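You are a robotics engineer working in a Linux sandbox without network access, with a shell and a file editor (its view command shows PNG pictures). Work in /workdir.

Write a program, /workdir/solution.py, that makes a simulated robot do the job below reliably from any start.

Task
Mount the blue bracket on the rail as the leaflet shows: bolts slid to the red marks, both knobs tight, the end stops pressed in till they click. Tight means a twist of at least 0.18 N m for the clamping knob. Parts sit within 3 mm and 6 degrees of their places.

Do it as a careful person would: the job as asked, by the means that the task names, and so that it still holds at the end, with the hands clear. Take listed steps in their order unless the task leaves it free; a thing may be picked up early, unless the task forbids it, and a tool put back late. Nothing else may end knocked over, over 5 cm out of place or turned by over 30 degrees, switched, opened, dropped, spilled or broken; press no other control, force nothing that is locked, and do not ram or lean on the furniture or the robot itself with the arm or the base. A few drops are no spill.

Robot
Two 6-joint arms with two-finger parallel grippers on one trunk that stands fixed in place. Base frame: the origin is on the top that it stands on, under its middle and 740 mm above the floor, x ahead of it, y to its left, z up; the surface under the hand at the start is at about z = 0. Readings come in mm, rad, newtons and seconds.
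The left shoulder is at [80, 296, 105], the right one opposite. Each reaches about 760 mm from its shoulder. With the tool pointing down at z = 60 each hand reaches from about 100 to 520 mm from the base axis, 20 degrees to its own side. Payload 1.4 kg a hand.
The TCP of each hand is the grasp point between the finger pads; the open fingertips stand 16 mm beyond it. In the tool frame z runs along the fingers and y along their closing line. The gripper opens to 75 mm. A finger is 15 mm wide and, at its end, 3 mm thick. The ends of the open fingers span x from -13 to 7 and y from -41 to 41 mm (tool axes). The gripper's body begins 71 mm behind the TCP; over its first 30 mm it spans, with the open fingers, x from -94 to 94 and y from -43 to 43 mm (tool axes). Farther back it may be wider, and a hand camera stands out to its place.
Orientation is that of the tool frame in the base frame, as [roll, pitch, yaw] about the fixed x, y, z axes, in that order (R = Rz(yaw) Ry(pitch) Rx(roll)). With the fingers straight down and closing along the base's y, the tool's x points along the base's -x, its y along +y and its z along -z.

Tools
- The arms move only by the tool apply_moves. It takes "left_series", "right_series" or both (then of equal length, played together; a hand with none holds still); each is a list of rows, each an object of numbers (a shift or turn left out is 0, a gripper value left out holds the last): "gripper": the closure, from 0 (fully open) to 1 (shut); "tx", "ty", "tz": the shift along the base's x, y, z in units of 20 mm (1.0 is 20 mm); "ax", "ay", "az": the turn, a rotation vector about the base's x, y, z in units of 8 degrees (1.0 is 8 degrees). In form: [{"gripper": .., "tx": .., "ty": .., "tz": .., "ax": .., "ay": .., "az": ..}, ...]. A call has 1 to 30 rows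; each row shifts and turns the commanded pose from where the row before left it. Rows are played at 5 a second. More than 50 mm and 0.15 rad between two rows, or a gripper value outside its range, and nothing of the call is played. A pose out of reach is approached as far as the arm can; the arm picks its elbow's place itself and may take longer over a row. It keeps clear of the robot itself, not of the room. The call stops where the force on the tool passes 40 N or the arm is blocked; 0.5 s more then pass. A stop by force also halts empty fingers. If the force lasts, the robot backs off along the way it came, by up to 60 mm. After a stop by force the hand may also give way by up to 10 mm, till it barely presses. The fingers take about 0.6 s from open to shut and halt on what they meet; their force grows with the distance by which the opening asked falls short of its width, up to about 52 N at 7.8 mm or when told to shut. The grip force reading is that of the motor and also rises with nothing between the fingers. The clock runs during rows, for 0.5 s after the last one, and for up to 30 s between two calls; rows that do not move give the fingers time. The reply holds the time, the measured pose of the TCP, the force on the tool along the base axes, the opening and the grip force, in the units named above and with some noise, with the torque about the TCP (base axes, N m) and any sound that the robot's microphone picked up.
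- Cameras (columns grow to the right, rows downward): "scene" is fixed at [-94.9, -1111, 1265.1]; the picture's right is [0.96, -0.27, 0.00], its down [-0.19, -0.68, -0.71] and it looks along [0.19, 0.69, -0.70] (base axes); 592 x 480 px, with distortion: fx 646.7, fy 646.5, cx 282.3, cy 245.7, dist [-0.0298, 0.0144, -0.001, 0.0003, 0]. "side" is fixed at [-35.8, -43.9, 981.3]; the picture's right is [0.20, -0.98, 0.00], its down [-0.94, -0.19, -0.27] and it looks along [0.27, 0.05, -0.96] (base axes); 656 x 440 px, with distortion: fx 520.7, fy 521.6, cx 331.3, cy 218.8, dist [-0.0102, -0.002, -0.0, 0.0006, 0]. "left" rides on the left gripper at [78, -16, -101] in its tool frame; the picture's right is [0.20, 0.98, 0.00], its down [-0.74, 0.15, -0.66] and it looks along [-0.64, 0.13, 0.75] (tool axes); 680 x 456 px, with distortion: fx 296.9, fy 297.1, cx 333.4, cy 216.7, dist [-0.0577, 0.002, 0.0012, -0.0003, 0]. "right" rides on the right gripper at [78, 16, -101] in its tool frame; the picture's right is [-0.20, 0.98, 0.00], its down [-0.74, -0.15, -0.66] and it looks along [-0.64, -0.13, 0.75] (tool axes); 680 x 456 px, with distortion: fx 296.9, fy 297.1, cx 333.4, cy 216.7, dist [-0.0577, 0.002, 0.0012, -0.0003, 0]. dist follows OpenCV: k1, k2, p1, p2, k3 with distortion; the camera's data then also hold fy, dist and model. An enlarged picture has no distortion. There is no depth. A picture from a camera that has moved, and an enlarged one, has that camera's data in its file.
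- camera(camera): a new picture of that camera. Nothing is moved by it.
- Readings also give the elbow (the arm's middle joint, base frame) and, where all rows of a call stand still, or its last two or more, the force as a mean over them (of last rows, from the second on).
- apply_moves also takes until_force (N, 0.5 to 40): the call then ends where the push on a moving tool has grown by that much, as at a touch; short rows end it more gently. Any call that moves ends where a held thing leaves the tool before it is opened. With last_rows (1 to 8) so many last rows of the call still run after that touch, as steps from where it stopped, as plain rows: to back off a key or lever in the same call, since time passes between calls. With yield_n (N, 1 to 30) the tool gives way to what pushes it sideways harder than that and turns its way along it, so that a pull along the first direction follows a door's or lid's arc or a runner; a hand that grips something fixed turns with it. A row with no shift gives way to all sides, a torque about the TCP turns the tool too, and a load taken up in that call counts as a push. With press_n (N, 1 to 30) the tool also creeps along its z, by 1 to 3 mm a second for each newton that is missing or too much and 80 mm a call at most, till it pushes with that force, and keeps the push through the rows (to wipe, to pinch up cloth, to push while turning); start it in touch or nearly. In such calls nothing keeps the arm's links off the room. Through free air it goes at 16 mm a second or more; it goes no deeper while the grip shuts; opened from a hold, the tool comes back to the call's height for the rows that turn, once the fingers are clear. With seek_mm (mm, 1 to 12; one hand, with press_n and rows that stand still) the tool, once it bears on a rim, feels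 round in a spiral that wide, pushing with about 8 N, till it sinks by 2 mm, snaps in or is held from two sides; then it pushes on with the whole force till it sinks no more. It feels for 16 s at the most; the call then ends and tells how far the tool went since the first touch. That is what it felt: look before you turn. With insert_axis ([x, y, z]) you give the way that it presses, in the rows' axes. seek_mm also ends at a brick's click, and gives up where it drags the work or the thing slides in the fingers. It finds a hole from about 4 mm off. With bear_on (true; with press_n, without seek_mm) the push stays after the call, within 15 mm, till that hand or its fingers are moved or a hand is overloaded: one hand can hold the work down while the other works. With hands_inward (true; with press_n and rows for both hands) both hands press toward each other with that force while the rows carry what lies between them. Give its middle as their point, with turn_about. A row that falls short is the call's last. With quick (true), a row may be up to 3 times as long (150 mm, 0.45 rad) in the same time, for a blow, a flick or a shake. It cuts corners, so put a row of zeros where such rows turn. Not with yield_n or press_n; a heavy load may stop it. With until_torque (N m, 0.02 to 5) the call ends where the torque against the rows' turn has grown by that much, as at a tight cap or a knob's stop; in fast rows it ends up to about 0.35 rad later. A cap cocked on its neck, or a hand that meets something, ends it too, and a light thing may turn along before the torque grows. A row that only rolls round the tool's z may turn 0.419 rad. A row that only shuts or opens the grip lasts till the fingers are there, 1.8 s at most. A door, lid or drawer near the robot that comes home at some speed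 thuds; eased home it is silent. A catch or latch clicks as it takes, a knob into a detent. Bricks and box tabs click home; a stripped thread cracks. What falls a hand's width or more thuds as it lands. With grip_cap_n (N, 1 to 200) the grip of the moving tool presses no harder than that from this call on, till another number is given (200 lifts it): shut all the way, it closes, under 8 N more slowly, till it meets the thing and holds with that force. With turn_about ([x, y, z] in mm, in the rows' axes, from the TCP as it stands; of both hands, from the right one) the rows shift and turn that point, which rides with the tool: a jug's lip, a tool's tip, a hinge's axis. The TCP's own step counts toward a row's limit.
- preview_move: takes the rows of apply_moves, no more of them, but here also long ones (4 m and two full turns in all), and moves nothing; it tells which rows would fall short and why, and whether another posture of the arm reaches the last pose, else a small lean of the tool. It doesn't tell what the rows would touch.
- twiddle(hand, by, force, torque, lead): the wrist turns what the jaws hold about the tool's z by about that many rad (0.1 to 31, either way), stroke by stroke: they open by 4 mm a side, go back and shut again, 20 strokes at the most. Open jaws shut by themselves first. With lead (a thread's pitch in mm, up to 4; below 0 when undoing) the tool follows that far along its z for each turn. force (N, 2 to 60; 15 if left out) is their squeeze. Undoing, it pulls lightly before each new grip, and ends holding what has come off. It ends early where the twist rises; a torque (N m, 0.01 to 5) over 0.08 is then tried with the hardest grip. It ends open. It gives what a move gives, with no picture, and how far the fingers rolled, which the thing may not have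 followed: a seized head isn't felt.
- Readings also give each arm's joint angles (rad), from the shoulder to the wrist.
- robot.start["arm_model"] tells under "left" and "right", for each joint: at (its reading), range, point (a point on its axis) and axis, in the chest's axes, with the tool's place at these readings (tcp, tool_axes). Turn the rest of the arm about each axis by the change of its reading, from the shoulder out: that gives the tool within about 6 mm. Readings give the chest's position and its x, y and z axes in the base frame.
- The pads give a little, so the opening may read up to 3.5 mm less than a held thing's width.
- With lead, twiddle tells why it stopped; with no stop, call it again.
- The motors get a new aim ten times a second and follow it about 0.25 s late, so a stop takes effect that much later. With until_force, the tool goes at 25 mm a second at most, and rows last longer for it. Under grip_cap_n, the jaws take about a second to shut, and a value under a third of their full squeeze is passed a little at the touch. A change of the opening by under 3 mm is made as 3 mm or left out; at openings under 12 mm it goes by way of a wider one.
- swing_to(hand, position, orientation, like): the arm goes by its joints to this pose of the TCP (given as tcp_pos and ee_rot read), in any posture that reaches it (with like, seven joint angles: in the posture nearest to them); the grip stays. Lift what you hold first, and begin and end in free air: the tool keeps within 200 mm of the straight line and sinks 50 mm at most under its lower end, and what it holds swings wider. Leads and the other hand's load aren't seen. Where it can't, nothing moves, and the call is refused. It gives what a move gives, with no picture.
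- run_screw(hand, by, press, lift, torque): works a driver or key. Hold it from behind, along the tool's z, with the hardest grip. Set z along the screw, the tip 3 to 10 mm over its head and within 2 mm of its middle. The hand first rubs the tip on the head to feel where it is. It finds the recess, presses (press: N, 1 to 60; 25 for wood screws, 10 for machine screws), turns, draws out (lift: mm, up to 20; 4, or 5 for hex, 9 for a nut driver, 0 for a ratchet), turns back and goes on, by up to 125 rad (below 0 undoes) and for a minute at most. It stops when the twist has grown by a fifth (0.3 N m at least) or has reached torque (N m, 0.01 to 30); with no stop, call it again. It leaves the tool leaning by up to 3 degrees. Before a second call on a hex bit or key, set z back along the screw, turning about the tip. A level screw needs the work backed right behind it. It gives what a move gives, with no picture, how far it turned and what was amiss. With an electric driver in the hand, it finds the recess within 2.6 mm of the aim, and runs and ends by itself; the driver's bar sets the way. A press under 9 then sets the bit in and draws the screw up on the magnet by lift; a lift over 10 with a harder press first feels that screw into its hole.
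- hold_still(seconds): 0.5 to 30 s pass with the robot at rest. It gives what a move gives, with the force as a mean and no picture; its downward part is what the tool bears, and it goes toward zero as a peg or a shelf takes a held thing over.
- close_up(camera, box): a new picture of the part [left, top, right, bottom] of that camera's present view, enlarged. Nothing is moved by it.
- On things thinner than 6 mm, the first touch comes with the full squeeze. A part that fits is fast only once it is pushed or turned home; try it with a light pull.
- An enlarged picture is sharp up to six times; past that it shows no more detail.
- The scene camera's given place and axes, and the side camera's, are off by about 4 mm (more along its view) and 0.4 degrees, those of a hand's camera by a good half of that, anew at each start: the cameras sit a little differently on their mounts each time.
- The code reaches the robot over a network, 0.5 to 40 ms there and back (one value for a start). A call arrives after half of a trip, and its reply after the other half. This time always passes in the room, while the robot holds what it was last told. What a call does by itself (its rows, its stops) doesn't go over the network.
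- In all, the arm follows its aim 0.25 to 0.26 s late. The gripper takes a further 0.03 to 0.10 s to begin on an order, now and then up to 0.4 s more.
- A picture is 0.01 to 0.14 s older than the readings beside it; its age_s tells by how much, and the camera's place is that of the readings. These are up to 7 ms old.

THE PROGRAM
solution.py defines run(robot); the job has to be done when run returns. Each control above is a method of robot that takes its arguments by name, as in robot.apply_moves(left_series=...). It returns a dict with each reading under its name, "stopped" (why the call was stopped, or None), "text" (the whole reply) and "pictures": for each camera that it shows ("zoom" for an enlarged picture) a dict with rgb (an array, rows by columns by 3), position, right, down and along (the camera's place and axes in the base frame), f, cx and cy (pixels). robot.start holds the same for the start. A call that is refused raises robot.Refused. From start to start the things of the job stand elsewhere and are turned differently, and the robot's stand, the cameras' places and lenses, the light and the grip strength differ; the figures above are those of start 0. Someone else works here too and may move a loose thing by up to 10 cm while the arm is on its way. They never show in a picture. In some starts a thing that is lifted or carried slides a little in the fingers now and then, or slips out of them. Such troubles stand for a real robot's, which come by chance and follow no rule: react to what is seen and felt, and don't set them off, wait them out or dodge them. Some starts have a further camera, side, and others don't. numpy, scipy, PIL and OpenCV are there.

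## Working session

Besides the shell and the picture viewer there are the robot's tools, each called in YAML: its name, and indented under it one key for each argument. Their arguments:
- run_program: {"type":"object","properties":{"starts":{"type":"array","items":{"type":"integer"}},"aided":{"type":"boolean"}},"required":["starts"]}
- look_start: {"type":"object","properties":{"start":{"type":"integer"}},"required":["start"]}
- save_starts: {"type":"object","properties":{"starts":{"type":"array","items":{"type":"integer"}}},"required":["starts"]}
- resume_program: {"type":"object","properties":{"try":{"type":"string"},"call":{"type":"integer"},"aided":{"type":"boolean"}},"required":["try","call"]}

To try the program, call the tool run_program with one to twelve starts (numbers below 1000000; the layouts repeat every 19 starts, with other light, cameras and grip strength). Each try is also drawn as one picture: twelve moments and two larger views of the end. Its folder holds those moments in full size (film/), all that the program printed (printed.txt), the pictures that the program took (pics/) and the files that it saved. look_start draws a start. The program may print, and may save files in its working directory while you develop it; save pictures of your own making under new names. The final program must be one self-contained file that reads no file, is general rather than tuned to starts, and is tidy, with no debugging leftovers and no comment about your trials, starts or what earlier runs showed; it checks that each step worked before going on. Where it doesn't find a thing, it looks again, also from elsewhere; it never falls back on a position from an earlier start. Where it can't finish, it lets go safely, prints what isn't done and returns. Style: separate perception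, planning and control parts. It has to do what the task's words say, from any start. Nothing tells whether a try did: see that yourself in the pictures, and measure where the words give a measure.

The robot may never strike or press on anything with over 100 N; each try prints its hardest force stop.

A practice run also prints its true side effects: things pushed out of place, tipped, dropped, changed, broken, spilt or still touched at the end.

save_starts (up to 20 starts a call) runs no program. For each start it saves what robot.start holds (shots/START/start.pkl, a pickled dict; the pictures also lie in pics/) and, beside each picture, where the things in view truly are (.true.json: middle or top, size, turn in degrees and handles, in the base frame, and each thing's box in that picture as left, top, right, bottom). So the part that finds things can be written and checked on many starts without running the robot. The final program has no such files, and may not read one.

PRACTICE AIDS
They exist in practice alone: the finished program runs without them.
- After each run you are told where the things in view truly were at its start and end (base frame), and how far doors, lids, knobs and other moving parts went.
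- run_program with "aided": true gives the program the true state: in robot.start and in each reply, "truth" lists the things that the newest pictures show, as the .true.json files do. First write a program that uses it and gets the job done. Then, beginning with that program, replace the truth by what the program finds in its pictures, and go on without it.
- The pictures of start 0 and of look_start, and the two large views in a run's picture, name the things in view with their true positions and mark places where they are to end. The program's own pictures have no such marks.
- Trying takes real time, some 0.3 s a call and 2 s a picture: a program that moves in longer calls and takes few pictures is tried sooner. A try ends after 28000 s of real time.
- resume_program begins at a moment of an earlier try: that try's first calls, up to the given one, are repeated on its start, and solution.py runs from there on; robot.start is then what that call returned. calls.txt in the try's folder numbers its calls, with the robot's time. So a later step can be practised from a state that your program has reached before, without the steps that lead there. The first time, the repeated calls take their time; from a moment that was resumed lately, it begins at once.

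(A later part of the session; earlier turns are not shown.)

```bash
cd /workdir; cat src/g_job.py
```

```text
SEATED_SPREADS = {BOLT: (2, 0.4, 0.2, 0.005, 0.005, 0.05), BRACKET: (2, 1, 0.5, 0.01, 0.01, 0.03),
                  WASHER: (2, 1, 1, 0.02, 0.02, 0.01), KNOB: (2, 0.6, 1, 0.01, 0.01, 0.1),
                  STOP: (2, 0.5, 1, 0.015, 0.015, 0.04)}


class Handler(Surveyor):
    """Takes parts, keeps track of them in the fingers and brings them to poses on the rail."""

    def __init__(self, robot):
        super().__init__(robot)
        self.lost = []     # parts that are no longer where they were
        self.tried = []    # the transfers that were begun since a part last got to the rail

    def fetch(self, part, ends):
        """Take a part in the way that suits its next move and return that plan; None if it needn't be carried.

        The part is seen anew from over each planned grasp, until the plan stays the same.
        """
        scene, liked, transfer, over = self.scene, [], None, np.eye(4)
        try:
            for k in range(6):
                transfer = plan_transfer(scene, part, ends, [(old, 3) for old in self.tried] + liked)
                arm, hover = transfer.arm, moved(transfer.tool, RAISE * Z)
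                off = difference(hover, over)
                log("plan", part.kind.name, arm.side, "%.1f" % transfer.cost, "end", transfer.end, "lean %.0f" % (angle_between(hover[:3, 2], -Z) / DEG), hover[:3, 3], transfer.opening, None if transfer.relay is None else transfer.relay[:3, 3])
                if liked and arm is self.active and length(off[:3]) < 10 and length(off[3:]) < 0.25:
                    if transfer.shove is not None:
                        self.shove(transfer)
                        return None
                    self.take(transfer)
                    return transfer
                self.hover(arm, hover, transfer.opening)
                self.refresh(arm, part)
                if scene.adopt(part):
                    return None
                liked, over = [(transfer, -1.5 * 2.5 ** k)], hover
            raise Trouble(f"the {part.kind.name} isn't seen clearly")
        except Trouble:
            if part in scene.loose:
                scene.loose.remove(part)
                self.lost.append(part)
            raise
        finally:
            self.tried += [transfer] if transfer else []

    def hover(self, arm, tool, opening):
        self.use(arm)
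        arm.grip(opening)
        arm.travel(arm.chain.inverse(tool), self.scene.obstacles(arm))

    def refresh(self, arm, part):
        """Renew a loose part's pose from a close look."""
        kind, others = part.kind, self.scene.standing([part, *self.scene.boards])
        view = arm.look(around(part.centre, 1.2 * kind.shape.radius + 6))
        T, score = recognise(kind, view, others, np.r_[part.centre[:2], part.bottom], 20, part.pose)
        if score < FAIR:
            raise Trouble(f"the {kind.name} isn't where it was")
        part.pose = nearest_alike(kind, T, part.pose)

    def shove(self, transfer):
        """Come down beside a part, push it along and see how it lies then."""
        arm, part, start = transfer.arm, transfer.part, transfer.tool
        arm.go(moved(start, 24 * Z), 1.5)
        arm.slide(start, moved(start, transfer.shove), step=4)
        arm.slide(moved(start, 0.8 * transfer.shove), moved(start, 0.8 * transfer.shove + RAISE * Z))
        part.pose = moved(part.pose, SHOVE * unit(transfer.shove))
        self.refresh(arm, part)

    def take(self, transfer):
        """Come down to a part and lift it; fingertips that belong next to the floor are brought to touch it."""
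        arm, part, grasp = transfer.arm, transfer.part, transfer.tool
        arm.grip(transfer.opening)
        arm.go(moved(grasp, 24 * Z), 1.5)
        free_sag = arm.sag
        arm.go(grasp, 0.9)
        if transfer.low:
            arm.lower(5)
            arm.sag = free_sag
            arm.relax()
        log("at grasp", difference(arm.tool, grasp) * np.repeat([1, 1000], 3))
        self.grasp(arm, part.kind, inverse(transfer.grasp), transfer.width)
        self.scene.loose.remove(part)
        lifted = moved(arm.tool, RAISE * Z)
        arm.slide(lifted, step=5)
        arm.reach(arm.chain.inverse(lifted), 2, 2)
        self.see_held(arm)

    def grasp(self, arm, kind, in_hand, width):
        arm.grip(0)
        log("width", arm.opening, width)
        if not arm.grips(width):
            raise Trouble(f"the fingers missed the {kind.name}")
        arm.held, arm.width = Thing(kind, in_hand), width
        arm.sag = arm.sag + arm.bending(arm.joints, kind.weight)

    def see_held(self, arm, others=()):
        """Renew the held part's pose in the fingers, where it may have slid."""
        kind, T, pads = arm.held.kind, arm.tool @ arm.held.pose, arm.tool @ shift(z=10)
        if not arm.grips(arm.width):
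            raise Trouble(f"the {kind.name} has slipped")
        view = arm.look(around(transform(T, kind.shape.centre), kind.shape.radius + 8))
        found = in_fingers(kind, T, view, others, pads)
        log("held", "%.2f" % found.score, difference(inverse(arm.tool) @ found.pose, arm.held.pose) * np.repeat([1, 1000], 3))
        if max(found.score, found.support) < 0.28:
            raise Trouble(f"the {kind.name} isn't seen in the fingers")
        arm.held.pose = inverse(arm.tool) @ found.pose

    def release(self, arm):
        arm.sag = arm.sag - arm.bending(arm.joints, arm.held.kind.weight)
        arm.relax()
        arm.grip(arm.opening + 8)
        arm.held = None

    def set_down(self, arm, tool):
        """Leave the held part on the table, with the tool at about this pose."""
        held, tips = arm.held, transform(tool, both_fingers(arm.opening + 8))
        tool = moved(tool, -min(Thing(held.kind, tool @ held.pose).bottom, tips[:, 2].min()) * Z)
        above = arm.chain.inverse(moved(tool, RAISE * Z))
        arm.travel(above, self.scene.obstacles(arm))
        arm.reach(above, 2, 2)
        arm.slide(arm.chain.forward(arm.sunk(arm.chain.inverse(tool), -6)), step=5)
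        arm.lower(9)
        part = Thing(held.kind, arm.tool @ held.pose)
        self.release(arm)
        self.lost.append(part)
        arm.rise()
        self.refresh(arm, part)
        self.scene.loose.append(self.lost.pop())

    def see_rail(self, arm):
        """The rail's pose as this arm sees it now."""
        others = self.scene.on_rail() + arm.load()
        found = sight(RAIL, self.scene.rail, [arm.look()], others, (2, 2, 2, 0.008, 0.008, 0.01), reach=4)
        if found.support < 0.3:
            raise Trouble("the rail isn't where it was")
        return found.pose

    def see_mounted(self, arm, kind, end):
        """Renew the pose of a part on the rail; returns the rail's pose."""
        scene, rail = self.scene, self.see_rail(arm)
        T = rail @ scene.mounted[kind, end]
        view = arm.look(around(transform(T, kind.shape.centre), kind.shape.radius + 8))
        others = [(RAIL.shape, rail)] + scene.on_rail(rail, [(kind, end)]) + arm.load()
        found = sight(kind, T, [view], others, SEATED_SPREADS[kind], pose(rail[:3, :3], T[:3, 3]), 3)
        if found.score < GOOD or found.support < 0.3:
            turns = (-10, 0, 10) if kind is KNOB else (0,)
            starts = [moved(T, x * rail[:3, 0]) @ turn(Z, a * DEG) for x, a in grid((-5, -2.5, 0, 2.5, 5), turns)]
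            slid = best_of(sight(kind, start, [view], others, SEATED_SPREADS[kind], pose(rail[:3, :3], start[:3, 3]), 2)
                           for start in starts)
            found = slid if slid.score > found.score + 0.05 else found
        log("mounted", kind.name, end, "%.2f" % found.score, difference(inverse(rail) @ found.pose, place_of(kind, end)) * np.repeat([1, 1000], 3))
        if found.score < (0.28 if kind is BOLT else FAIR) or found.strain > 30:
            raise Trouble(f"the {kind.name} isn't seen on the rail")
        scene.mounted[kind, end] = inverse(rail) @ found.pose
        return rail

    def confirm(self, kind, end):
        """See that a part sits on the rail, if need be from other sides; else it counts as lost."""
        scene, arm = self.scene, self.active
        part = Thing(kind, scene.rail @ scene.mounted[kind, end])
        close = length(arm.tool[:3, 3] - part.centre) < 80
        for rank in (None, 0, 15, 30):
            if close if rank is None else self.view_from(arm, part.centre, 170, rank=rank):
                with suppress(Trouble):
                    self.see_mounted(arm, kind, end)
                    return
        del scene.mounted[kind, end]
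        self.lost.append(part)
        raise Trouble(f"the {kind.name} doesn't sit on the rail")

    def carry(self, arm, end):
        """Bring the held part over the start of its route, turned in the handiest of its alike ways."""
        held, bodies = arm.held, self.scene.obstacles(arm)
        route = self.scene.rail @ route_of(held.kind, end)
        costs = route_costs(arm, held.kind, route, inverse(held.pose)[None], arm.width, bodies, 1.0)[:, 0]
        if not np.isfinite(costs.min()):
            raise Trouble(f"the {held.kind.name} can't be brought to its place in this grasp")
        held.pose = held.pose @ inverse(held.kind.alike()[costs.argmin()])
        q = arm.chain.inverse(route[0] @ inverse(held.pose))
        arm.travel(q, bodies)
        arm.reach(q, 2, 2)

    def aim(self, arm, goal, height, tolerance):
        """Hold the part so that lowering it by `height` takes it to a goal in the rail's frame."""
        for k in range(8):
            self.see_held(arm)
            rail = self.see_rail(arm)
            if arm.line_up(rail @ goal @ inverse(arm.held.pose), height, tolerance * (1 + 0.15 * k)):
                return rail
        raise Trouble(f"the {arm.held.kind.name} can't be held steady over its place")

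    def meet(self, arm, kind, end, grasp, height, tolerance):
        """Hold the empty hand so that lowering it by `height` takes it to a grasp of a part on the rail."""
        for k in range(8):
            rail = self.see_mounted(arm, kind, end)
            place = pose(p=self.scene.mounted[kind, end][:3, 3])
            if arm.line_up(rail @ place @ grasp, height, tolerance * (1 + 0.15 * k)):
                return rail
        raise Trouble(f"the hand can't be held steady over the {kind.name}")

    def held_on(self, arm, rail):
        """The held part's pose in the rail's frame."""
        return inverse(rail) @ arm.tool @ arm.held.pose

    def push(self, arm, rail, goal, step):
        """Slide the held part along the rail in steps, each corrected by the readings.

        Where it sticks, it is pushed harder and waggled, and at last left there.
        """
        now = self.held_on(arm, rail)
        way, extra, aside, stuck = np.sign(goal[0, 3] - now[0, 3]), 0.0, 0.0, 0
        for _ in range(30):
            ahead = min(way * (goal[0, 3] - now[0, 3]), step)
            if ahead < 0.4 or stuck > 6:
                break
            waggle = (stuck > 2) * (-1) ** stuck
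            aim = moved(goal, (now[0, 3] - goal[0, 3] + way * (ahead + extra), aside + 2 * waggle, -2))
            commands = arm.leading(arm.line(arm.tool, rail @ aim @ inverse(arm.held.pose), 3))
            arm.play(commands + commands[-1:])
            before, now = now, self.held_on(arm, rail)
            went = way * (now[0, 3] - before[0, 3])
            extra, stuck = np.clip(extra + 0.7 * (ahead - went), -1, 12), (stuck + 1) * (went < 0.25 * ahead)
            aside = np.clip(aside - 0.6 * (now[1, 3] - goal[1, 3] - waggle), -4, 4)
            log("  push", now[:3, 3] - goal[:3, 3] * (0, 1, 1), difference(now, goal)[3:] * 1000, "extra %.1f aside %.1f" % (extra, aside), arm.wrench[:3])
        arm.relax()

    def leave(self, arm, end, rail, height=None):
        """Let go of the held part on the rail."""
        kind, held = arm.held.kind, flattened(self.held_on(arm, rail))
        height = place_of(kind, end)[2, 3] if height is None else height
        self.scene.mounted[kind, end] = moved(held, (0, -held[1, 3], height))
        self.release(arm)
        arm.rise()


TIGHT = 0.32          # N m, well over what is asked for, as the twist is only reckoned
FIRST_TURN = 27 * DEG
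MOST_STROKES = 80


class Fitter(Handler):
    """Mounts the parts and makes them fast."""

    def __init__(self, robot):
        super().__init__(robot)
        self.clicked = set()   # the ends whose stops have clicked

    def mount_bolt(self, arm, end):
        """Set the bolt on the end block, head across the rail, and slide it along the slot."""
        landing = shift(end * LANDING, 0, SLOT_FLOOR)
        for _ in range(4):
            rail = self.aim(arm, landing, 5, 1.0)
            arm.lower(7)
            self.push(arm, rail, shift(end * (SLOT_END - 10), 0, SLOT_FLOOR), 3)
            if end * self.held_on(arm, rail)[0, 3] < SLOT_END - 4:
                self.slide_home(arm, end, rail)
                return
            self.push(arm, rail, landing, 8)
            arm.lower(-6)
        raise Trouble("the bolt doesn't enter the slot")

    def slide_home(self, arm, end, rail):
        """Slide the held part along the rail to its place and leave it there."""
        goal = place_of(arm.held.kind, end)
        try:
            for k in range(5):
                self.push(arm, rail, goal, 10)
                rail = self.see_rail(arm)
                self.see_held(arm, [(RAIL.shape, rail)] + self.scene.on_rail(rail))
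                log("short", (goal - self.held_on(arm, rail))[0, 3])
                if abs(goal - self.held_on(arm, rail))[0, 3] < 0.8 + 0.2 * k:
                    break
        finally:
            self.leave(arm, end, rail)

    def adjust(self, kind, end):
        """Take hold of a part that is a little off its place and slide it there."""
        scene = self.scene
        arm, grasp, width = plan_slide(scene, kind, end)
        self.hover(arm, moved(scene.rail @ scene.mounted[kind, end] @ grasp, RAISE * Z), width + SPARE_OPENING)
        rail = self.meet(arm, kind, end, grasp, 16, 1.2)
        arm.lower(16)
        self.grasp(arm, kind, inverse(grasp), width)
        del scene.mounted[kind, end]
        self.slide_home(arm, end, rail)

    def enter(self, arm, end, tolerance, depth=4.0, angle=0.0):
        """Lower the held part by a depth over the bolt at one end, or over both; returns the rail's pose and the tip.

        A miss may drag the bolt along its slot, so the bolt is seen anew before each attempt.
        """
        for k in range(7):
            with suppress(Trouble):
                if end:
                    self.see_mounted(arm, BOLT, end)
            tip = self.scene.bolt_tip(end)
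            aside = (k > 1) * np.array([np.cos(2.5 * k), np.sin(2.5 * k), 0])
            rail = self.aim(arm, pose(p=tip + aside - 2 * Z) @ turn(Z, angle), 6, tolerance)
            arm.lower(12)
            log("entered", self.held_on(arm, rail)[:3, 3] - tip)
            if self.held_on(arm, rail)[2, 3] < tip[2] - depth:
                return rail, tip
            arm.lower(-30, 5)
        raise Trouble(f"the {arm.held.kind.name} doesn't go on")

    def mount_bracket(self, arm, end):
        place = place_of(BRACKET, end)
        rail, _ = self.enter(arm, end, 0.8)
        arm.slide(rail @ moved(place, 3 * Z) @ inverse(arm.held.pose), step=3)
        rail = self.aim(arm, place, 3, 0.8)
        arm.lower(9)
        log("lowered", self.held_on(arm, rail)[:3, 3])
        self.leave(arm, end, rail)

    def mount_washer(self, arm, end):
        rail, _ = self.enter(arm, end, 0.5)
        self.leave(arm, end, rail)

    def mount_stop(self, arm, end):
        place = place_of(STOP, end)
        for _ in range(4):
            rail, clicks = self.aim(arm, moved(place, (TAB - 2) * Z), 6, 0.6), arm.clicks
            arm.lower(13)
            log("lowered", self.held_on(arm, rail)[:3, 3])
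            if arm.clicks > clicks or self.held_on(arm, rail)[2, 3] < RAIL_TOP + 2.5:
                self.leave(arm, end, rail)
                if arm.clicks > clicks:
                    self.clicked.add(end)
                return
            arm.lower(-10)
        raise Trouble("the end stop doesn't enter the slot")

    def mount_knob(self, arm, end):
        """Set the knob on its bolt and turn it until a light pull shows that the thread has taken."""
        scene, grasp = self.scene, inverse(arm.held.pose)
        tip, bodies = scene.bolt_tip(end), scene.obstacles(arm)
        _, (first, last) = plan_stroke(arm, scene.rail @ pose(p=tip - 4 * Z), grasp, bodies)
        for k in range(6):
            arm.travel(arm.chain.inverse(scene.rail @ pose(p=tip + 28 * Z) @ turn(Z, first) @ grasp), bodies)
            (rail, tip), taken = self.enter(arm, end, 0.6, 1.3, first), True
            try:
                self.start_thread(arm, rail, first, max(last, first - FIRST_TURN * (1 + k)))
                arm.lower(-13)
                log("pulled", self.held_on(arm, rail)[:3, 3])
                taken = self.held_on(arm, rail)[2, 3] < tip[2] + 2
            finally:
                if taken:
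                    self.leave(arm, end, rail, tip[2] - 2.5)
            if taken:
                return
            arm.rise()
        raise Trouble("the knob doesn't take on its bolt")

    def start_thread(self, arm, rail, first, last):
        """Turn the held knob with a light push, bit by bit, so that it doesn't stray off the bolt's tip."""
        seat, trim, angles = self.held_on(arm, rail)[:3, 3], -4 * Z, np.r_[first, spaced(first, last, 0.2)]
        for start, angle in zip(angles, angles[1:]):
            path = rail @ pose(p=seat + trim) @ turn(Z, spaced(start, angle, 0.07)) @ inverse(arm.held.pose)
            arm.play(arm.leading(arm.chain.inverse(path)))
            trim = trim - 0.5 * (self.held_on(arm, rail)[:3, 3] - seat) * (1, 1, 0)
            log("  start", "%.0f" % ((angle - first) / DEG), self.held_on(arm, rail)[:3, 3] - seat, trim)
        arm.relax()

    def tighten(self, end):
        """Run a knob down stroke by stroke; where it gets tight off its mark, ease it and bring it there."""
        scene, mark = self.scene, end * MARK
        arm, (first, last) = plan_turning(scene, end)
        log("turning", arm.side, first / DEG, last / DEG)
        grasp = turn(Z, first) @ TURNING_GRASP
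        self.hover(arm, moved(scene.rail @ pose(p=scene.mounted[KNOB, end][:3, 3]) @ grasp, RAISE * Z), TURNING_OPENING)
        self.meet(arm, KNOB, end, grasp, 15, 1.0)
        arm.lower(15)
        screw, allowed = Screwing(angle=first), 1.5
        for _ in range(MOST_STROKES):
            self.stroke(arm, end, screw, *((last, first) if screw.tight else (first, last)))
            if screw.tight:
                self.see_mounted(arm, KNOB, end)
                if abs(scene.mounted[KNOB, end][0, 3] - mark) < allowed:
                    arm.rise()
                    return
                allowed += 0.25
        raise Trouble("the knob doesn't get tight")

    def stroke(self, arm, end, screw, start, finish):
        """Take the knob at one angle and turn it towards another, keeping it at its mark."""
        scene = self.scene
        arm.swivel(scene.rail @ pose(p=scene.mounted[KNOB, end][:3, 3]), TURNING_GRASP, screw.angle, start)
        rail = self.meet(arm, KNOB, end, turn(Z, start) @ TURNING_GRASP, 0, 1.8)
        knob, in_hand = scene.mounted[KNOB, end], inverse(TURNING_GRASP)
        screw.learn(knob[0, 3])
        in_hand[0, 3] = (inverse(arm.tool) @ rail @ knob)[0, 3]
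        self.grasp(arm, KNOB, in_hand, 31)
        seat, trim = place_of(KNOB, end)[2, 3], 0.0
        screw.gentle |= knob[2, 3] < seat + 1
        angle, screw.angle, screw.tight = start, start, False
        try:
            while abs(finish - angle) > 0.02:
                angle += np.clip(finish - angle, -screw.step, screw.step)
                turns = spaced(screw.angle, angle, 0.11)
                aims = end * MARK + screw.bias * (turns - start)
                path = rail @ pose(p=np.outer(aims + trim, X) + knob[2, 3] * Z) @ turn(Z, turns) @ inverse(in_hand)
                limit = {} if screw.gentle else {"until_torque": 0.25}
                stopped = arm.play(arm.leading(arm.chain.inverse(path)), **limit)
                now = self.held_on(arm, rail)
                screw.angle = angle + wrapped(heading(now[:3, 0]) - angle)
                trim = np.clip(trim - 0.5 * (now[0, 3] - aims[-1]), -2.5, 2.5)
                screw.feel(arm.wrench[5], finish < start, stopped)
                log("  turn", "%.0f" % ((screw.angle - start) / DEG), np.round(now[:3, 3] - (end * MARK, 0, 0), 1).tolist(), "aim %.1f trim %.1f twist %.2f" % (aims[-1] - end * MARK, trim, arm.wrench[5]), arm.opening)
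                if stopped or screw.tight:
                    break
        finally:
            turned, felt = screw.angle - start, self.held_on(arm, rail)[0, 3]
            screw.last = turned, felt
            height = max(knob[2, 3] + PITCH * turned / (2 * np.pi), seat)
            facing = turn(Z, heading(knob[:3, 0]) + turned)
            scene.mounted[KNOB, end] = shift(felt - screw.bias * turned, 0, height) @ facing
            arm.relax()
            arm.grip(TURNING_OPENING)
            arm.held = None

    def press_in(self, end, attempt):
        """Press an end stop down with the shut fingertips until it clicks."""
        scene = self.scene
        plans = plan_presses(scene, end)
        if not plans:
            raise Trouble("no way to press the end stop")
        arm, tool = plans[7 * attempt % len(plans)]
        self.hover(arm, moved(scene.rail @ place_of(STOP, end) @ tool, RAISE * Z), 0)
        self.meet(arm, STOP, end, tool, 6, 1.0)
        clicks = arm.clicks
        try:
            arm.lower(7)
            arm.press()
        finally:
            if arm.clicks > clicks:
                self.clicked.add(end)
        arm.rise()
        if end not in self.clicked:
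            raise Trouble("the end stop didn't click")


@dataclass
class Screwing:
    """What is learnt in the strokes that run a knob down."""
    angle: float                # where the hand stands
    bias: float = 0.0           # how far the readings stray along the rail, per rad of a stroke
    last: tuple = (0.0, 0.0)    # the last stroke's turn, and where it left the knob by the readings
    gentle: bool = False
    tight: bool = False
    idle: tuple = (0.1,)        # the twists that were felt while the knob ran freely
    twist: float = 0.0

    @property
    def step(self):
        """How far to turn before the twist is felt again."""
        return 0.6 if not self.gentle else 0.2 if abs(self.twist) < 0.08 else 0.1

    def learn(self, seen):
        turned, felt = self.last
        if abs(turned) > 0.7:
            self.bias = np.clip(self.bias + 0.4 * ((felt - seen) / turned - self.bias), -2.5, 2.5)

    def feel(self, twist, forward, stopped):
        if not self.gentle and not stopped:
            self.idle += (twist,)
        before, self.twist = self.twist, twist - np.median(self.idle)
        self.tight = forward and self.gentle and self.twist > TIGHT and before > TIGHT / 2
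        self.gentle |= stopped


STEPS = ((BOLT, SIDES), (BRACKET, (0,)), (WASHER, SIDES), (KNOB, SIDES), (STOP, SIDES))
MOST_STEPS, MOST_TROUBLES = 120, 25
MISHAPS = (Trouble, ValueError, IndexError, cv2.error)   # a fit or a plan may also fail numerically


class Job(Fitter):
    """Goes through the leaflet's steps in their order, and gets over mishaps."""

    def __init__(self, robot):
        super().__init__(robot)
        self.preparations = [self.wake, self.calibrate_arms, self.find_leaflet, self.find_things]
        self.done, self.attempts, self.troubled = set(), Counter(), False

    def undone(self):
        return [(kind, end) for kind, ends in STEPS for end in ends if (kind, end) not in self.done]

    def work(self):
        troubles = 0
        for _ in range(MOST_STEPS):
            if not self.undone() or troubles > MOST_TROUBLES:
                return
            try:
                self.step()
            except MISHAPS as trouble:
                print("Trouble:", trouble)
                log("TROUBLE", trouble if isinstance(trouble, Trouble) else __import__("traceback").format_exc())
                troubles, self.setbacks, self.troubled = troubles + 1, self.setbacks + 1, True

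    def step(self):
        mark(self)
        if self.troubled:
            self.recover()
        elif self.preparations:
            self.preparations[0]()
            del self.preparations[0]
        else:
            kind = self.undone()[0][0]
            ends = [end for other, end in self.undone() if other is kind]
            begun = [end for end in ends if (kind, end) in self.scene.mounted]
            if begun:
                self.finish(kind, begun[0])
            else:
                self.bring(kind, ends)

    def bring(self, kind, ends):
        """Move a loose part to the rail, or first to where it can be taken better."""
        hand = self.active.tool[:3, 3]
        parts = [part for part in self.scene.loose if part.kind is kind]
        if not parts:
            self.lost.append(Thing(kind, pose(p=hand)))
            raise Trouble(f"no {kind.name} was found")
        transfer = self.fetch(min(parts, key=lambda part: length(part.centre - hand)), ends)
        if transfer is None:
            return
        if transfer.relay is not None:
            self.set_down(transfer.arm, transfer.relay)
            return
        mount = {BOLT: self.mount_bolt, BRACKET: self.mount_bracket, WASHER: self.mount_washer,
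                 KNOB: self.mount_knob, STOP: self.mount_stop}[kind]
        self.carry(transfer.arm, transfer.end)
        mount(transfer.arm, transfer.end)
        self.tried.clear()
        self.setbacks = 0

    def finish(self, kind, end):
        """Check a part that has been put on the rail, and move it to its place or make it fast."""
        self.confirm(kind, end)
        attempt = self.attempts[kind, end]
        self.attempts[kind, end] += 1
        off = abs((self.scene.mounted[kind, end] - place_of(kind, end))[0, 3])
        loose_stop = kind is STOP and end not in self.clicked
        if (kind in (BOLT, BRACKET) or loose_stop) and off > min(1.4 + 0.4 * attempt, 2.6):
            self.adjust(kind, end)
        elif loose_stop:
            self.press_in(end, attempt)
        else:
            if kind is KNOB:
                self.tighten(end)
            self.done.add((kind, end))
            log("DONE", kind.name, end)

    def recover(self):
        """Get the hand clear and empty, then look for what may have moved."""
        scene, arm = self.scene, self.active or self.arms[0]
        if arm.held and arm.opening < 1:
            self.lost.append(Thing(arm.held.kind, arm.tool @ arm.held.pose))
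            arm.held = None
        if arm.shut and not arm.held:
            arm.grip(arm.opening + 8)
        arm.regain()
        if arm.held:
            self.set_down(arm, plan_set_down(scene, arm))
            arm.regain()
        if not self.preparations:
            self.check_rail()
        while self.lost:
            if self.missing(self.lost[-1].kind):
                self.search(self.lost[-1].kind, self.lost[-1].centre)
            self.lost.pop()
        self.troubled = False

    def stand_clear(self):
        """Set down what is still held and take the hands away from the work."""
        self.lost.clear()
        if self.troubled:
            with suppress(*MISHAPS):
                self.recover()
        for arm in self.arms:
            with suppress(*MISHAPS):
                if arm.held:
                    below = Thing(arm.held.kind, arm.tool @ arm.held.pose)
                    arm.slide(moved(arm.tool, (self.scene.level(below.centre) - below.bottom) * Z))
                    self.release(arm)
                    arm.rise()
            with suppress(*MISHAPS):
                self.park(arm)


def run(robot):
    job = Job(robot)
    job.work()
    job.stand_clear()
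    for kind, end in job.undone():
        print("Not done:", kind.name, {-1: "at the rail's first end", 0: "", 1: "at the rail's second end"}[end])
    if not job.undone():
        print("The bracket is mounted: both knobs are tight and both end stops have clicked.")
```

```bash
cd /workdir; cat src/f_survey.py; cat src/b_shapes.py
```

```text
# =============================================================================
# THE JOB
# =============================================================================

LOOKOUTS = [(x, s * y) for s in (1, -1)
            for x, y in ((170, 70), (320, 70), (320, 230), (190, 230), (190, 390), (320, 390))]
FAR_LOOKOUTS = [(x, s * y) for s in (1, -1)
                for x, y in ((90, 130), (250, 0), (410, 150), (420, 330), (280, 520), (120, 520))]


def around(point, radius):
    return np.asarray(point) + radius * np.vstack([np.eye(3), -np.eye(3)])


class Surveyor:
    """Uses the hands' cameras to calibrate the arms and to keep the scene up to date."""

    def __init__(self, robot):
        self.arms = [Arm(robot, side) for side in ("left", "right")]
        self.scene, self.active = Scene(self.arms), None
        self.setbacks = 0   # since the job last got on; each makes the hands look from somewhere else

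    def park(self, arm):
        arm.travel(arm.ready(np.sign(arm.base[1]) * 70 * DEG), self.scene.obstacles(arm))

    def use(self, arm):
        """Only one arm is over the table at a time."""
        if self.active not in (None, arm):
            self.park(self.active)
        self.active = arm

    def nearest_arms(self, place):
        """The arms in the order of their fitness to look at a place."""
        return sorted(self.arms, key=lambda arm: length(arm.base[:2] - place[:2]) - 130 * (arm is self.active))

    def view_from(self, arm, target, distance, least=15.0, rank=0):
        """Bring an arm's camera to see a point; tells whether there was a way."""
        bodies, screens = self.scene.obstacles(arm), self.scene.furniture()
        postures = list(arm.viewpoints(np.asarray(target, float), distance, arm.opening, bodies, screens, least))
        for q in postures[min(rank, len(postures) // 2):][:3]:
            way = arm.path(arm.joints, q, arm.opening, bodies)
            if way is not None:
                self.use(arm)
                arm.sweep(way)
                return True
        return False

    def wake(self):
        for arm in self.arms:
            arm.find_fingers()
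            arm.sweep([arm.joints, arm.ready(heading(arm.tool[:3, 3] - arm.base))])
            arm.feel_slack()
            self.park(arm)

    def search_rail(self, arm):
        """Look for the rail anywhere on the table; returns the view and the rail's pose."""
        first = [] if self.scene.rail is None else [self.scene.rail[:2, 3]]
        for place in first + sorted([(240, 0)] + LOOKOUTS, key=lambda p: length(np.array(p) - (240, 0))):
            if self.view_from(arm, (*place, 60), 270, least=35):
                view, others = arm.look(), self.scene.furniture()
                found = locate(RAIL, [view], others, np.r_[place, 0], 170, RAIL_SPREAD, 4, 10)
                if found.score > GOOD:
                    return view, found.pose
        raise Trouble("the rail wasn't found")

    def calibrate_arms(self):
        """See the rail from very different postures and fit the arms' errors to that."""
        scene, sightings = self.scene, []
        for arm in self.arms:
            view, seen = self.search_rail(arm)
            scene.rail = flattened(seen) if scene.rail is None else scene.rail
            bodies, target = scene.obstacles(arm), transform(scene.rail, (0, 0, RAIL_TOP + 1))
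            postures = [q for distance in (170, 230, 300) for q in
                        arm.viewpoints(target, distance, arm.opening, bodies, scene.standing(), 30)]
            for k, q in enumerate([None] + far_apart(np.array(postures), arm.joints, 8)):
                if q is not None:
                    view, seen = self.rail_from(arm, q)
                if seen is not None:
                    sightings.append((arm, arm.reading, inverse(view.pose) @ seen))
                    if k < 4:
                        arm.find_fingers()
                    scene.rail, misfit = calibrate(self.arms, sightings, scene.rail)
        log("calibrated", misfit, len(sightings), [arm.offsets * 1000 for arm in self.arms], [arm.slack * 1000 for arm in self.arms])
        if misfit > 3 or any(sum(by is arm for by, _, _ in sightings) < 6 for arm in self.arms):
            raise Trouble("the arms couldn't be calibrated")

    def rail_from(self, arm, posture):
        """A view of the rail from a posture and the rail's pose in it, if it is seen."""
        try:
            arm.travel(posture, self.scene.obstacles(arm))
        except Trouble:
            return None, None
        view, others, rail = arm.look(), self.scene.furniture(), self.scene.rail
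        found = sight(RAIL, rail, [view], others, (10, 10, 10, 0.04, 0.04, 0.04), reach=12)
        if found.score < 0.8:
            anew = locate(RAIL, [view], others, rail[:3, 3], 60, RAIL_SPREAD, 4, 10)
            found = best_of([found, anew])
        return view, found.pose if found.score > GOOD else None

    def check_rail(self):
        """See that the rail is still where it was, and find it anew if not."""
        scene, arm = self.scene, self.active
        if self.view_from(arm, transform(scene.rail, (0, 0, RAIL_TOP)), 230):
            found = sight(RAIL, scene.rail, [arm.look()], scene.on_rail(), (6, 6, 3, 0.01, 0.01, 0.04), reach=10)
            seen = flattened(found.pose if found.score > GOOD else self.search_rail(arm)[1])
            if pose_gap(RAIL, seen, scene.rail) > 3:
                scene.rail = seen

    def find_leaflet(self):
        for arm, y in itertools.product(self.nearest_arms(np.zeros(2)), (0, 150, -150)):
            self.use(arm)
            arm.travel(arm.ready(heading(np.array([450, y, 0]) - arm.base)), self.scene.obstacles(arm))
            view, others = arm.look(), self.scene.standing()
            _, T = next(coarse_poses(LEAFLET_FOOT, [view], [view.hidden(others)], np.array([450, y, 0.0]), 250))[0]
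            found = sight(LEAFLET, T, [view], others, (15, 15, 2, 0.01, 0.01, 0.05), reach=15)
            if found.support > 0.3:
                self.scene.leaflet = Thing(LEAFLET, found.pose)
                return

    def missing(self, kind):
        held = [arm.held for arm in self.arms if arm.held]
        known = [part.kind for part in self.scene.loose + held] + [k for k, _ in self.scene.mounted]
        return kind.count - known.count(kind)

    def find_things(self):
        views = []
        for places, rank in ((sorted(LOOKOUTS, key=lambda place: place[1] > 0), 0), (LOOKOUTS[::-1], 12)):
            if len(self.scene.boards) < len(BOARDS):
                views += filter(None, [self.scan(place, rank=rank) for place in places])
                self.find_boards(views)
        for kind in PARTS:
            if self.missing(kind):
                self.search(kind, self.active.tool[:3, 3])

    def search(self, kind, near):
        """Look for a missing part: where it was last, then all over, then from nearer and from other sides."""
        missing = self.missing(kind)
        places = [*LOOKOUTS, *FAR_LOOKOUTS, self.scene.rail[:2, 3]]
        places = [near[:2]] + sorted(places, key=lambda place: length(place - near[:2]))
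        for distance, rank, place in [(290, 0, place) for place in places] + [(210, 12, place) for place in places]:
            self.scan(place, distance, rank + 5 * (self.setbacks // 2), (BOARD_TOP, SLOT_FLOOR, RAIL_TOP + 2))
            if self.missing(kind) < missing:
                return

    def scan(self, place, distance=290, rank=0, levels=(BOARD_TOP,)):
        """Look at a stretch of table for missing parts that lie at about these levels; returns the view."""
        target = np.r_[place, 20.0]
        for arm in self.nearest_arms(target):
            if self.view_from(arm, target, distance, rank=rank):
                view = arm.look()
                self.note_bare(view)
                for kind, level in itertools.product(PARTS, levels):
                    if self.missing(kind):
                        self.spot(arm, view, kind, level)
                return view
        return None

    def note_bare(self, view):
        """Remember where the table is seen to be bare, but for what is known to come and go."""
        scene = self.scene
        bare = (view.colours[WOOD] > 0.5) & (cv2.blur(view.colours[BROWN], (7, 7)) < 0.45)
        bare = np.float32(bare & ~view.hidden(scene.standing(scene.boards + scene.loose)))
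        scene.bare |= (sample(bare, view.project(CELLS), 0) > 0.9) & (length(CELLS - view.eye) < 550)

    def spot(self, arm, view, kind, level):
        """Take a close look at each unexplained patch that might be a missing part of this kind."""
        scene, looked = self.scene, []
        hidden = view.hidden(scene.standing(scene.boards), kind.colour, level + 8, 4)
        hidden |= grown(view.silhouette(scene.furniture()), 14)
        for place in patches(kind, view, hidden, level + 8):
            looked += [part.centre for part in scene.loose if part.kind is kind]
            new = all(length((place - other)[:2]) > kind.shape.radius for other in looked)
            likely = abs(max(scene.level(place), BOARD_TOP) - level) < 10 and self.within_reach(place)
            if self.missing(kind) and new and likely and length(place - view.eye) < 420:
                looked.append(place)
                found = self.inspect(arm, kind, place, level if level > BOARD_TOP else np.mean(kind.heights))
                if found is not None:
                    scene.loose.append(Thing(kind, found))

    def within_reach(self, place):
        return place[0] > 20 and min(length((place - arm.base)[:2]) for arm in self.arms) < 520

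    def inspect(self, arm, kind, place, level):
        """The pose of a part near a place, from a close-up; None if there is none to be seen."""
        radius, others = kind.shape.radius, self.scene.standing(self.scene.boards)
        view = arm.look(around(place, 1.3 * radius + 12))
        T, score = recognise(kind, view, others, np.r_[place[:2], level], 0.7 * radius + 8)
        return T if score > CLEAR and view.shows(transform(T, kind.shape.corners)).all() else None

    def find_boards(self, views):
        scene = self.scene
        for _ in BOARDS[len(scene.boards):]:
            others = scene.standing()
            seeds = [(length(place - view.eye), place) for view in views
                     for place in patches(BOARDS[0], view, view.hidden(others), BOARD_TOP, 0.15)[:1]
                     if self.within_reach(place)]
            for _, place in sorted(seeds, key=lambda seed: seed[0])[:4]:
                board = board_near(place, views, others)
                if board:
                    scene.boards.append(board)
                    break


UNKNOWN, MIRROR, DARK, METAL, BLUE, RED, GOLD, BROWN, WOOD = range(9)

# The rail's frame: origin under the middle of its base, x along the slot, the stripe towards -y.
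SLOT_END, SLOT_FLOOR, SLOT_ROOF, RAIL_TOP = 90.0, 41.4, 49.75, 54.0
MARK, STOP_PLACE, LANDING = 38.0, 78.0, 104.0
BOARD_TOP, STAND_TOP = 12.0, 21.0
BOLT_HEAD, BOLT_LENGTH, PLATE, WASHER_HEIGHT, KNOB_HEIGHT, TAB = 7.0, 32.0, 4.8, 4.0, 24.0, 7.0
PITCH = 1.5
FULL_OPENING = 75.0


def make_rail():
    solids = [Solid(rounded_box((-124.8, 124.8), (-42.2, 42.2), (0, 14.3), 1.6), DARK),
              Solid(grid((-110, 110), (-39, -28.8), (13, 14.35)), GOLD)]
    solids += [Solid(grid((s * SLOT_END, s * 115.7), (-22.3, 22.3), (13, SLOT_FLOOR)), DARK) for s in SIDES]
    solids += [Solid(grid((-SLOT_END, SLOT_END), (-22.4, 22.4), (13, SLOT_FLOOR)), METAL)]
    for s in SIDES:
        lip = [(e * x, s * y) for e in SIDES for x, y in ((SLOT_END, 22.4), (SLOT_END, 7.5), (86, 5.5))]
        solids += [Solid(grid((-SLOT_END, SLOT_END), (s * 14.3, s * 22.4), (SLOT_FLOOR - 1, 50)), METAL),
                   Solid(prism(lip, (SLOT_ROOF, RAIL_TOP)), METAL)]
    solids += [Solid(grid((s * MARK - 2, s * MARK + 2), (-22.45, -7.5), (53, RAIL_TOP + 0.05)), RED) for s in SIDES]
    return Shape(solids)


def make_bolt():
    return Shape([Solid(grid((-6.45, 6.45), (-11.9, 11.9), (0, BOLT_HEAD - 0.3)), MIRROR),
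                  Solid(lathe([(5, BOLT_HEAD - 1), (5, BOLT_LENGTH - 2), (3.6, BOLT_LENGTH)]), METAL)])


def make_bracket():
    wall = [(s * x, y, z) for s in SIDES for x, z in ((58, 0), (58, 8), (18, 46)) for y in (26.5, 31.6)]
    corner = rings([(3.7, 0)], np.linspace(0, np.pi / 2, 4))[:, :2] + (5.3, 2.2)
    hole = np.vstack([corner * signs for signs in grid(SIDES, SIDES)])
    return Shape([Solid(grid((-58, 58), (-20, 31.6), (0, PLATE)), BLUE), Solid(wall, BLUE)],
                 [Solid(prism(hole + (s * MARK, 0), (-0.01, PLATE + 0.01))) for s in SIDES])


def make_washer():
    return Shape([Solid(lathe([(11.8, 0), (12.2, 0.4), (12.2, 3.6), (11.8, WASHER_HEIGHT)], 32), GOLD)],
                 [Solid(lathe([(5.3, -0.01), (5.3, WASHER_HEIGHT + 0.01)]))])


def make_knob():
    """A hub under a star of twelve lobes, which is made of two hexagons."""
    lobes = grid(np.arange(6) * 60 * DEG, (-0.03, 0.03)).sum(1)
    profile = [(9.6, 8.5), (16.3, 12.1), (16.3, KNOB_HEIGHT - 0.5)]
    return Shape([Solid(lathe([(9.6, 0), (9.6, 9.5)]), DARK)]
                 + [Solid(rings(profile, lobes + phase * DEG), DARK) for phase in (15, 45)],
                 [Solid(lathe([(5.35, -0.01), (5.35, KNOB_HEIGHT - 0.49)]))])


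def make_stop():
    """The origin is under the block, where it bears on the rail; the tab hangs below."""
    tab = np.vstack([grid((-6, 6), (-5.1, 5.1), (1, -4.8)), grid((-6, 6), (-3.9, 3.9), (-TAB,))])
    return Shape([Solid(tab, RED), Solid(rounded_box((-7, 7), (-16, 16), (0, 15), 0.95), RED)])


def make_board(half_length, half_width):
    return Shape([Solid(grid((-half_length, half_length), (-half_width, half_width), (0, BOARD_TOP)), BROWN)])


def make_leaflet():
    """The leaning sheet with its stand; x runs along its lower edge, y away from its face."""
    return Shape([Solid([(x, y, z) for x in (-210, 210) for y, z in ((0, 0), (153, 265), (193, 0))], METAL)])


def make_leaflet_foot():
    """How the leaflet's lower edge looks: paper with bare wood before and beside it."""
    return Shape([Solid(grid((-240, 240), (-30, 40), (-1, 0)), WOOD),
                  Solid([(x, y, z) for x in (-210, 210) for y, z in ((0, 0), (25, 43), (27, 0))], METAL)])


def make_post():
    pole = np.vstack([lathe([(22, 0)], 12) + end for end in ((0, 0, 60), (-150, 0, 520))])
    return Shape([Solid(lathe([(46, 0), (46, 36)], 12), METAL), Solid(lathe([(32, 0), (32, 78)], 12), DARK),
                  Solid(pole, DARK)])


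# A finger in the tool frame, cut by cut: z, its span in x, its inner and outer face in y.
FINGER_CUTS = np.array([
    (16, -1.8, 2.2, 0, 1.6), (14.5, -6.8, 6.2, 0, 2.6), (-2.3, -20.5, 5.4, 0, 5.8),
    (-20, -35, 7.4, 1.1, 9), (-35, -47, 8.5, 1.9, 15), (-48, -61.5, 8.1, 2.6, 20.4),
    (-57, -91, 7, 3, 25), (-70, -91, 7, 2.5, 22)])
FINGERTIP = 16.0


@lru_cache(maxsize=32)
def make_fingers(opening, first=0, last=len(FINGER_CUTS) - 1):
    solids = []
    for s in SIDES:
        cuts = [grid((x0, x1), s * (opening / 2 + np.array([y0, y1])), (z,))
                for z, x0, x1, y0, y1 in FINGER_CUTS[first:last + 1]]
        solids += [Solid(np.vstack(pair), DARK) for pair in zip(cuts, cuts[1:])]
    return Shape(solids)


PALM = Shape([Solid(grid((-94, 12), (-48, 48), (-62, -95)), DARK)])


@dataclass(eq=False)
class Kind:
    name: str
    shape: Shape
    colour: int
    folds: int = 1             # how many turns about z leave it the same
    rests: tuple = ((X, 0),)   # the ways it lies on a flat top, as an axis and degrees of tilt
    heights: tuple = (0.0,)    # of what it may lie on
    count: int = 1
    firm: int = 1              # in how many of the first rests it may be set down
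    twins: tuple = ()          # turns that leave most of its outline the same
    faint: float = 0.0         # how much lower its sightings score than those of other things
    vivid: float = 0.0         # how much higher they have to score to rule out that it leans
    weight: float = 0.0        # in N, where it is enough to bend an arm

    def alike(self):
        """The turns that leave it the same."""
        return turn(Z, np.arange(self.folds) * 2 * np.pi / self.folds)

    def resting(self, rest, yaw, place):
        """Its pose when it lies in that way with its middle over a point of a top."""
        T = turn(Z, yaw) @ turn(rest[0], rest[1] * DEG)
        centre, lowest = transform(T, self.shape.centre), transform(T, self.shape.corners)[:, 2].min()
        return moved(T, np.asarray(place) - (centre[0], centre[1], lowest))


LEVELS = (0.0, BOARD_TOP)
RAIL = Kind("rail", make_rail(), DARK)
BOLT = Kind("bolt", make_bolt(), METAL, 2, ((X, 0), (Y, 93.7), (X, 106.7)), LEVELS, 2, 3)
BRACKET = Kind("bracket", make_bracket(), BLUE, 1, ((X, 0), (X, -90), (X, 134.7)), LEVELS, weight=3.6)
WASHER = Kind("washer", make_washer(), GOLD, 24, ((X, 0),), LEVELS + (STAND_TOP,), 2)
KNOB = Kind("knob", make_knob(), DARK, 12, ((X, 0), (X, 90), (X, 64), (X, 180)), LEVELS, 2, 2, faint=0.1)
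STOP = Kind("end stop", make_stop(), RED, 2, ((X, 0), (Y, 90), (X, 90), (X, 31), (X, 180)), (0.0, 13.0), 2, 3,
            tuple(turn(Y, np.array([90, 180, 270]) * DEG, 7.5 * Z)), vivid=0.24)
PARTS = (BOLT, BRACKET, WASHER, KNOB, STOP)
BOARDS = (Kind("bolt board", make_board(100, 60), BROWN, 2), Kind("bracket board", make_board(105, 65), BROWN, 2))
LEAFLET = Kind("leaflet", make_leaflet(), METAL)
LEAFLET_FOOT = Kind("leaflet's foot", make_leaflet_foot(), METAL)
POST = Kind("post", make_post(), DARK)
FOOT = Kind("arm's foot", Shape([Solid(lathe([(62, 0), (62, 190)], 10), DARK),
                                 Solid(grid((-48, 48), (-110, 110), (0, 8)), DARK)]), DARK)
PARKED_ARM = Shape([Solid(lathe([(95, 100), (95, 430)], 10), DARK)])


@dataclass(eq=False)
class Thing:
    kind: Kind
    pose: np.ndarray

    @property
    def body(self):
        return self.kind.shape, self.pose

    @property
    def centre(self):
        return transform(self.pose, self.kind.shape.centre)

    @property
    def bottom(self):
        return transform(self.pose, self.kind.shape.corners)[:, 2].min()
```

View /workdir/runs/037_start116/film.png

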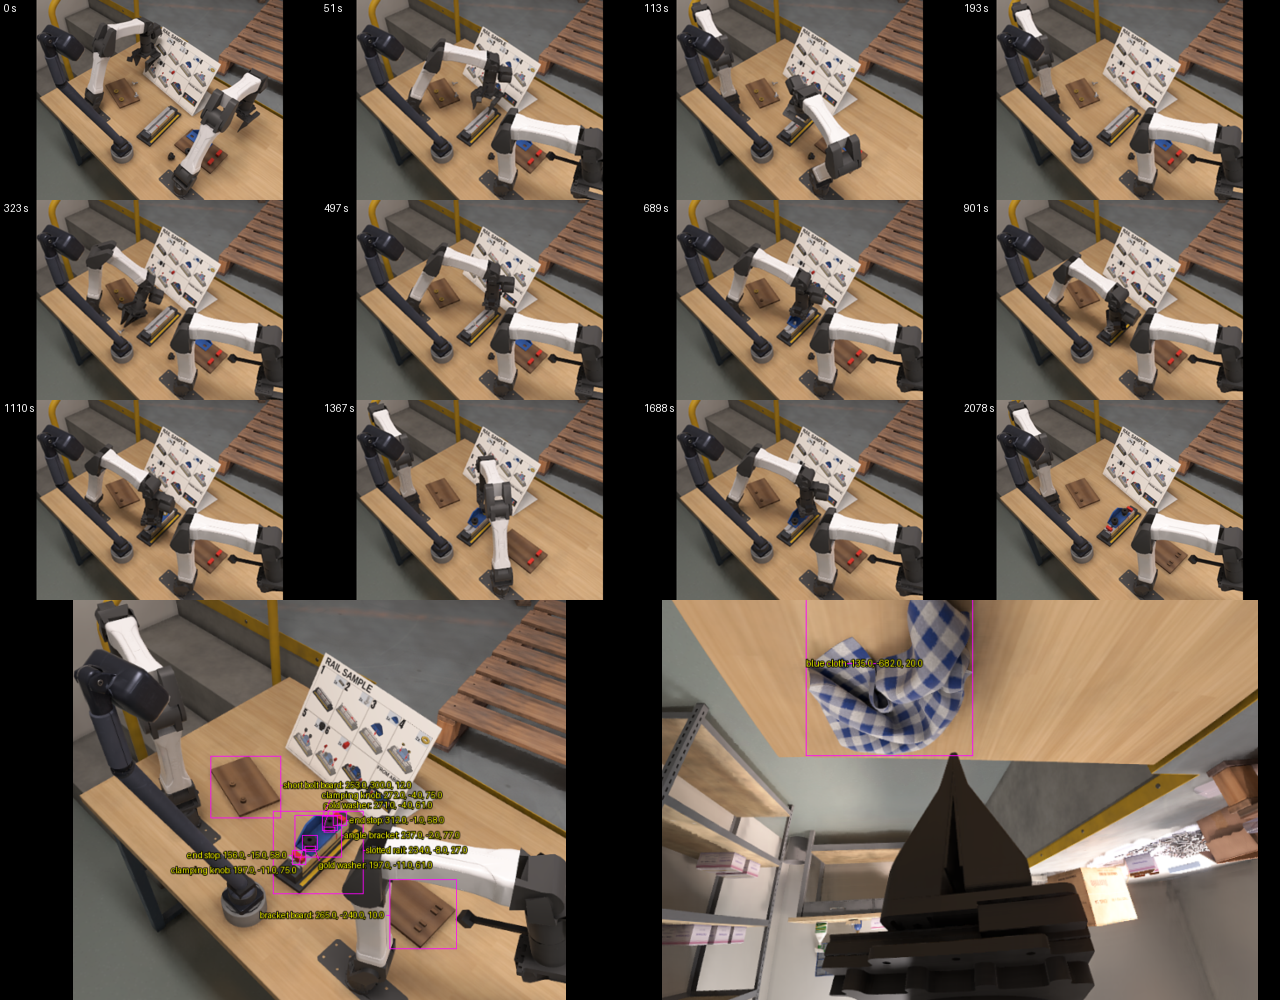

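```bash
cd /workdir; ls runs/037_start116/film; ls runs/037_start116/pics | head -20; head -5 runs/037_start116/calls.txt | cut -c1-300; wc -l runs/037_start116/calls.txt; cat runs/037_start116/pics/$(ls runs/037_start116/pics | grep json | tail -1); ls dev; cat dev/calls.py
```

```text
00_0s.png
01_51s.png
02_113s.png
03_193s.png
04_323s.png
05_497s.png
06_689s.png
07_901s.png
08_1110s.png
09_1367s.png
10_1688s.png
11_2078s.png
000_left.json
000_left.png
000_right.json
000_right.png
000_scene.json
000_scene.png
000_side.json
000_side.png
001_zoom.json
001_zoom.png
014_zoom.json
014_zoom.png
028_left.json
028_left.png
029_zoom.json
029_zoom.png
032_left.json
032_left.png
033_zoom.json
033_zoom.png
1 0.1 s close_up
2 2.8 s apply_moves
3 4.5 s apply_moves
4 6.2 s apply_moves
5 8.0 s apply_moves
1288 runs/037_start116/calls.txt
{"position": [197.6, 18.3, 199.0], "right": [0.2282, 0.9737, -0.0007], "down": [0.7518, -0.1757, 0.6356], "along": [0.6187, -0.1455, -0.772], "f": 1312.4, "cx": 318.9, "cy": 418.6, "age_s": 0.035}__pycache__
a_geometry.py
b1.py
b2.py
b3.py
b4.py
brief.sh
c1.py
c2.py
c3.py
c4.py
c5.py
calls.py
cmp.py
driver.py
ed.py
evcal.py
evheld.py
evloc.py
evrec.py
evshow.py
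evshow2.py
f2.py
fing0.pkl
fing1.pkl
glare.py
harness.py
k1.py
kin0.py
kinobs.pkl
l1.py
lint.py
loadsag.py
mkset.py
models0.py
models1.py
multi.py
n1.py
n2.py
n3.py
p1.py
p2.py
parts0.pkl
railfit.pkl
railposes.pkl
s112.py
s58.py
s58b.py
s58c.py
s91b.py
s91c.py
shove0.py
show.py
t1.py
t10.py
t2.py
t3.py
t4.py
t5.py
t6.py
t7.py
t8.py
t9.py
t_shove.py
threadstat.py
truth.py
twist.py
vis0.py
why.py
zerr.py
import sys,pickle,glob; sys.path[:0]=['/workdir/dev']
from harness import *
run=glob.glob('/workdir/runs/%s*'%sys.argv[1])[0]; a,b=int(sys.argv[2]),int(sys.argv[3])
calls,fits=pickle.load(open(run+'/spy.pkl','rb'))
np.set_printoptions(precision=2)
for n,name,k,r in calls:
    if a<=n<=b and name=='apply_moves':
        s='left' if 'left_series' in k else 'right'
        print(n,s,len(k[s+'_series']),np.array(r[s+'_tcp_pos']),np.array(r[s+'_joint angles'])[[0,1,3,4,5,6]],'w',r[s+'_width'],'F',np.array(r[s+'_wrist_force']),'Tz',r[s+'_ft_torque'][2])
        if len(sys.argv)>4: print('    ',[l for l in r['text'].split('\n') if not l.startswith(('left_','right_','clock','chest'))])
```

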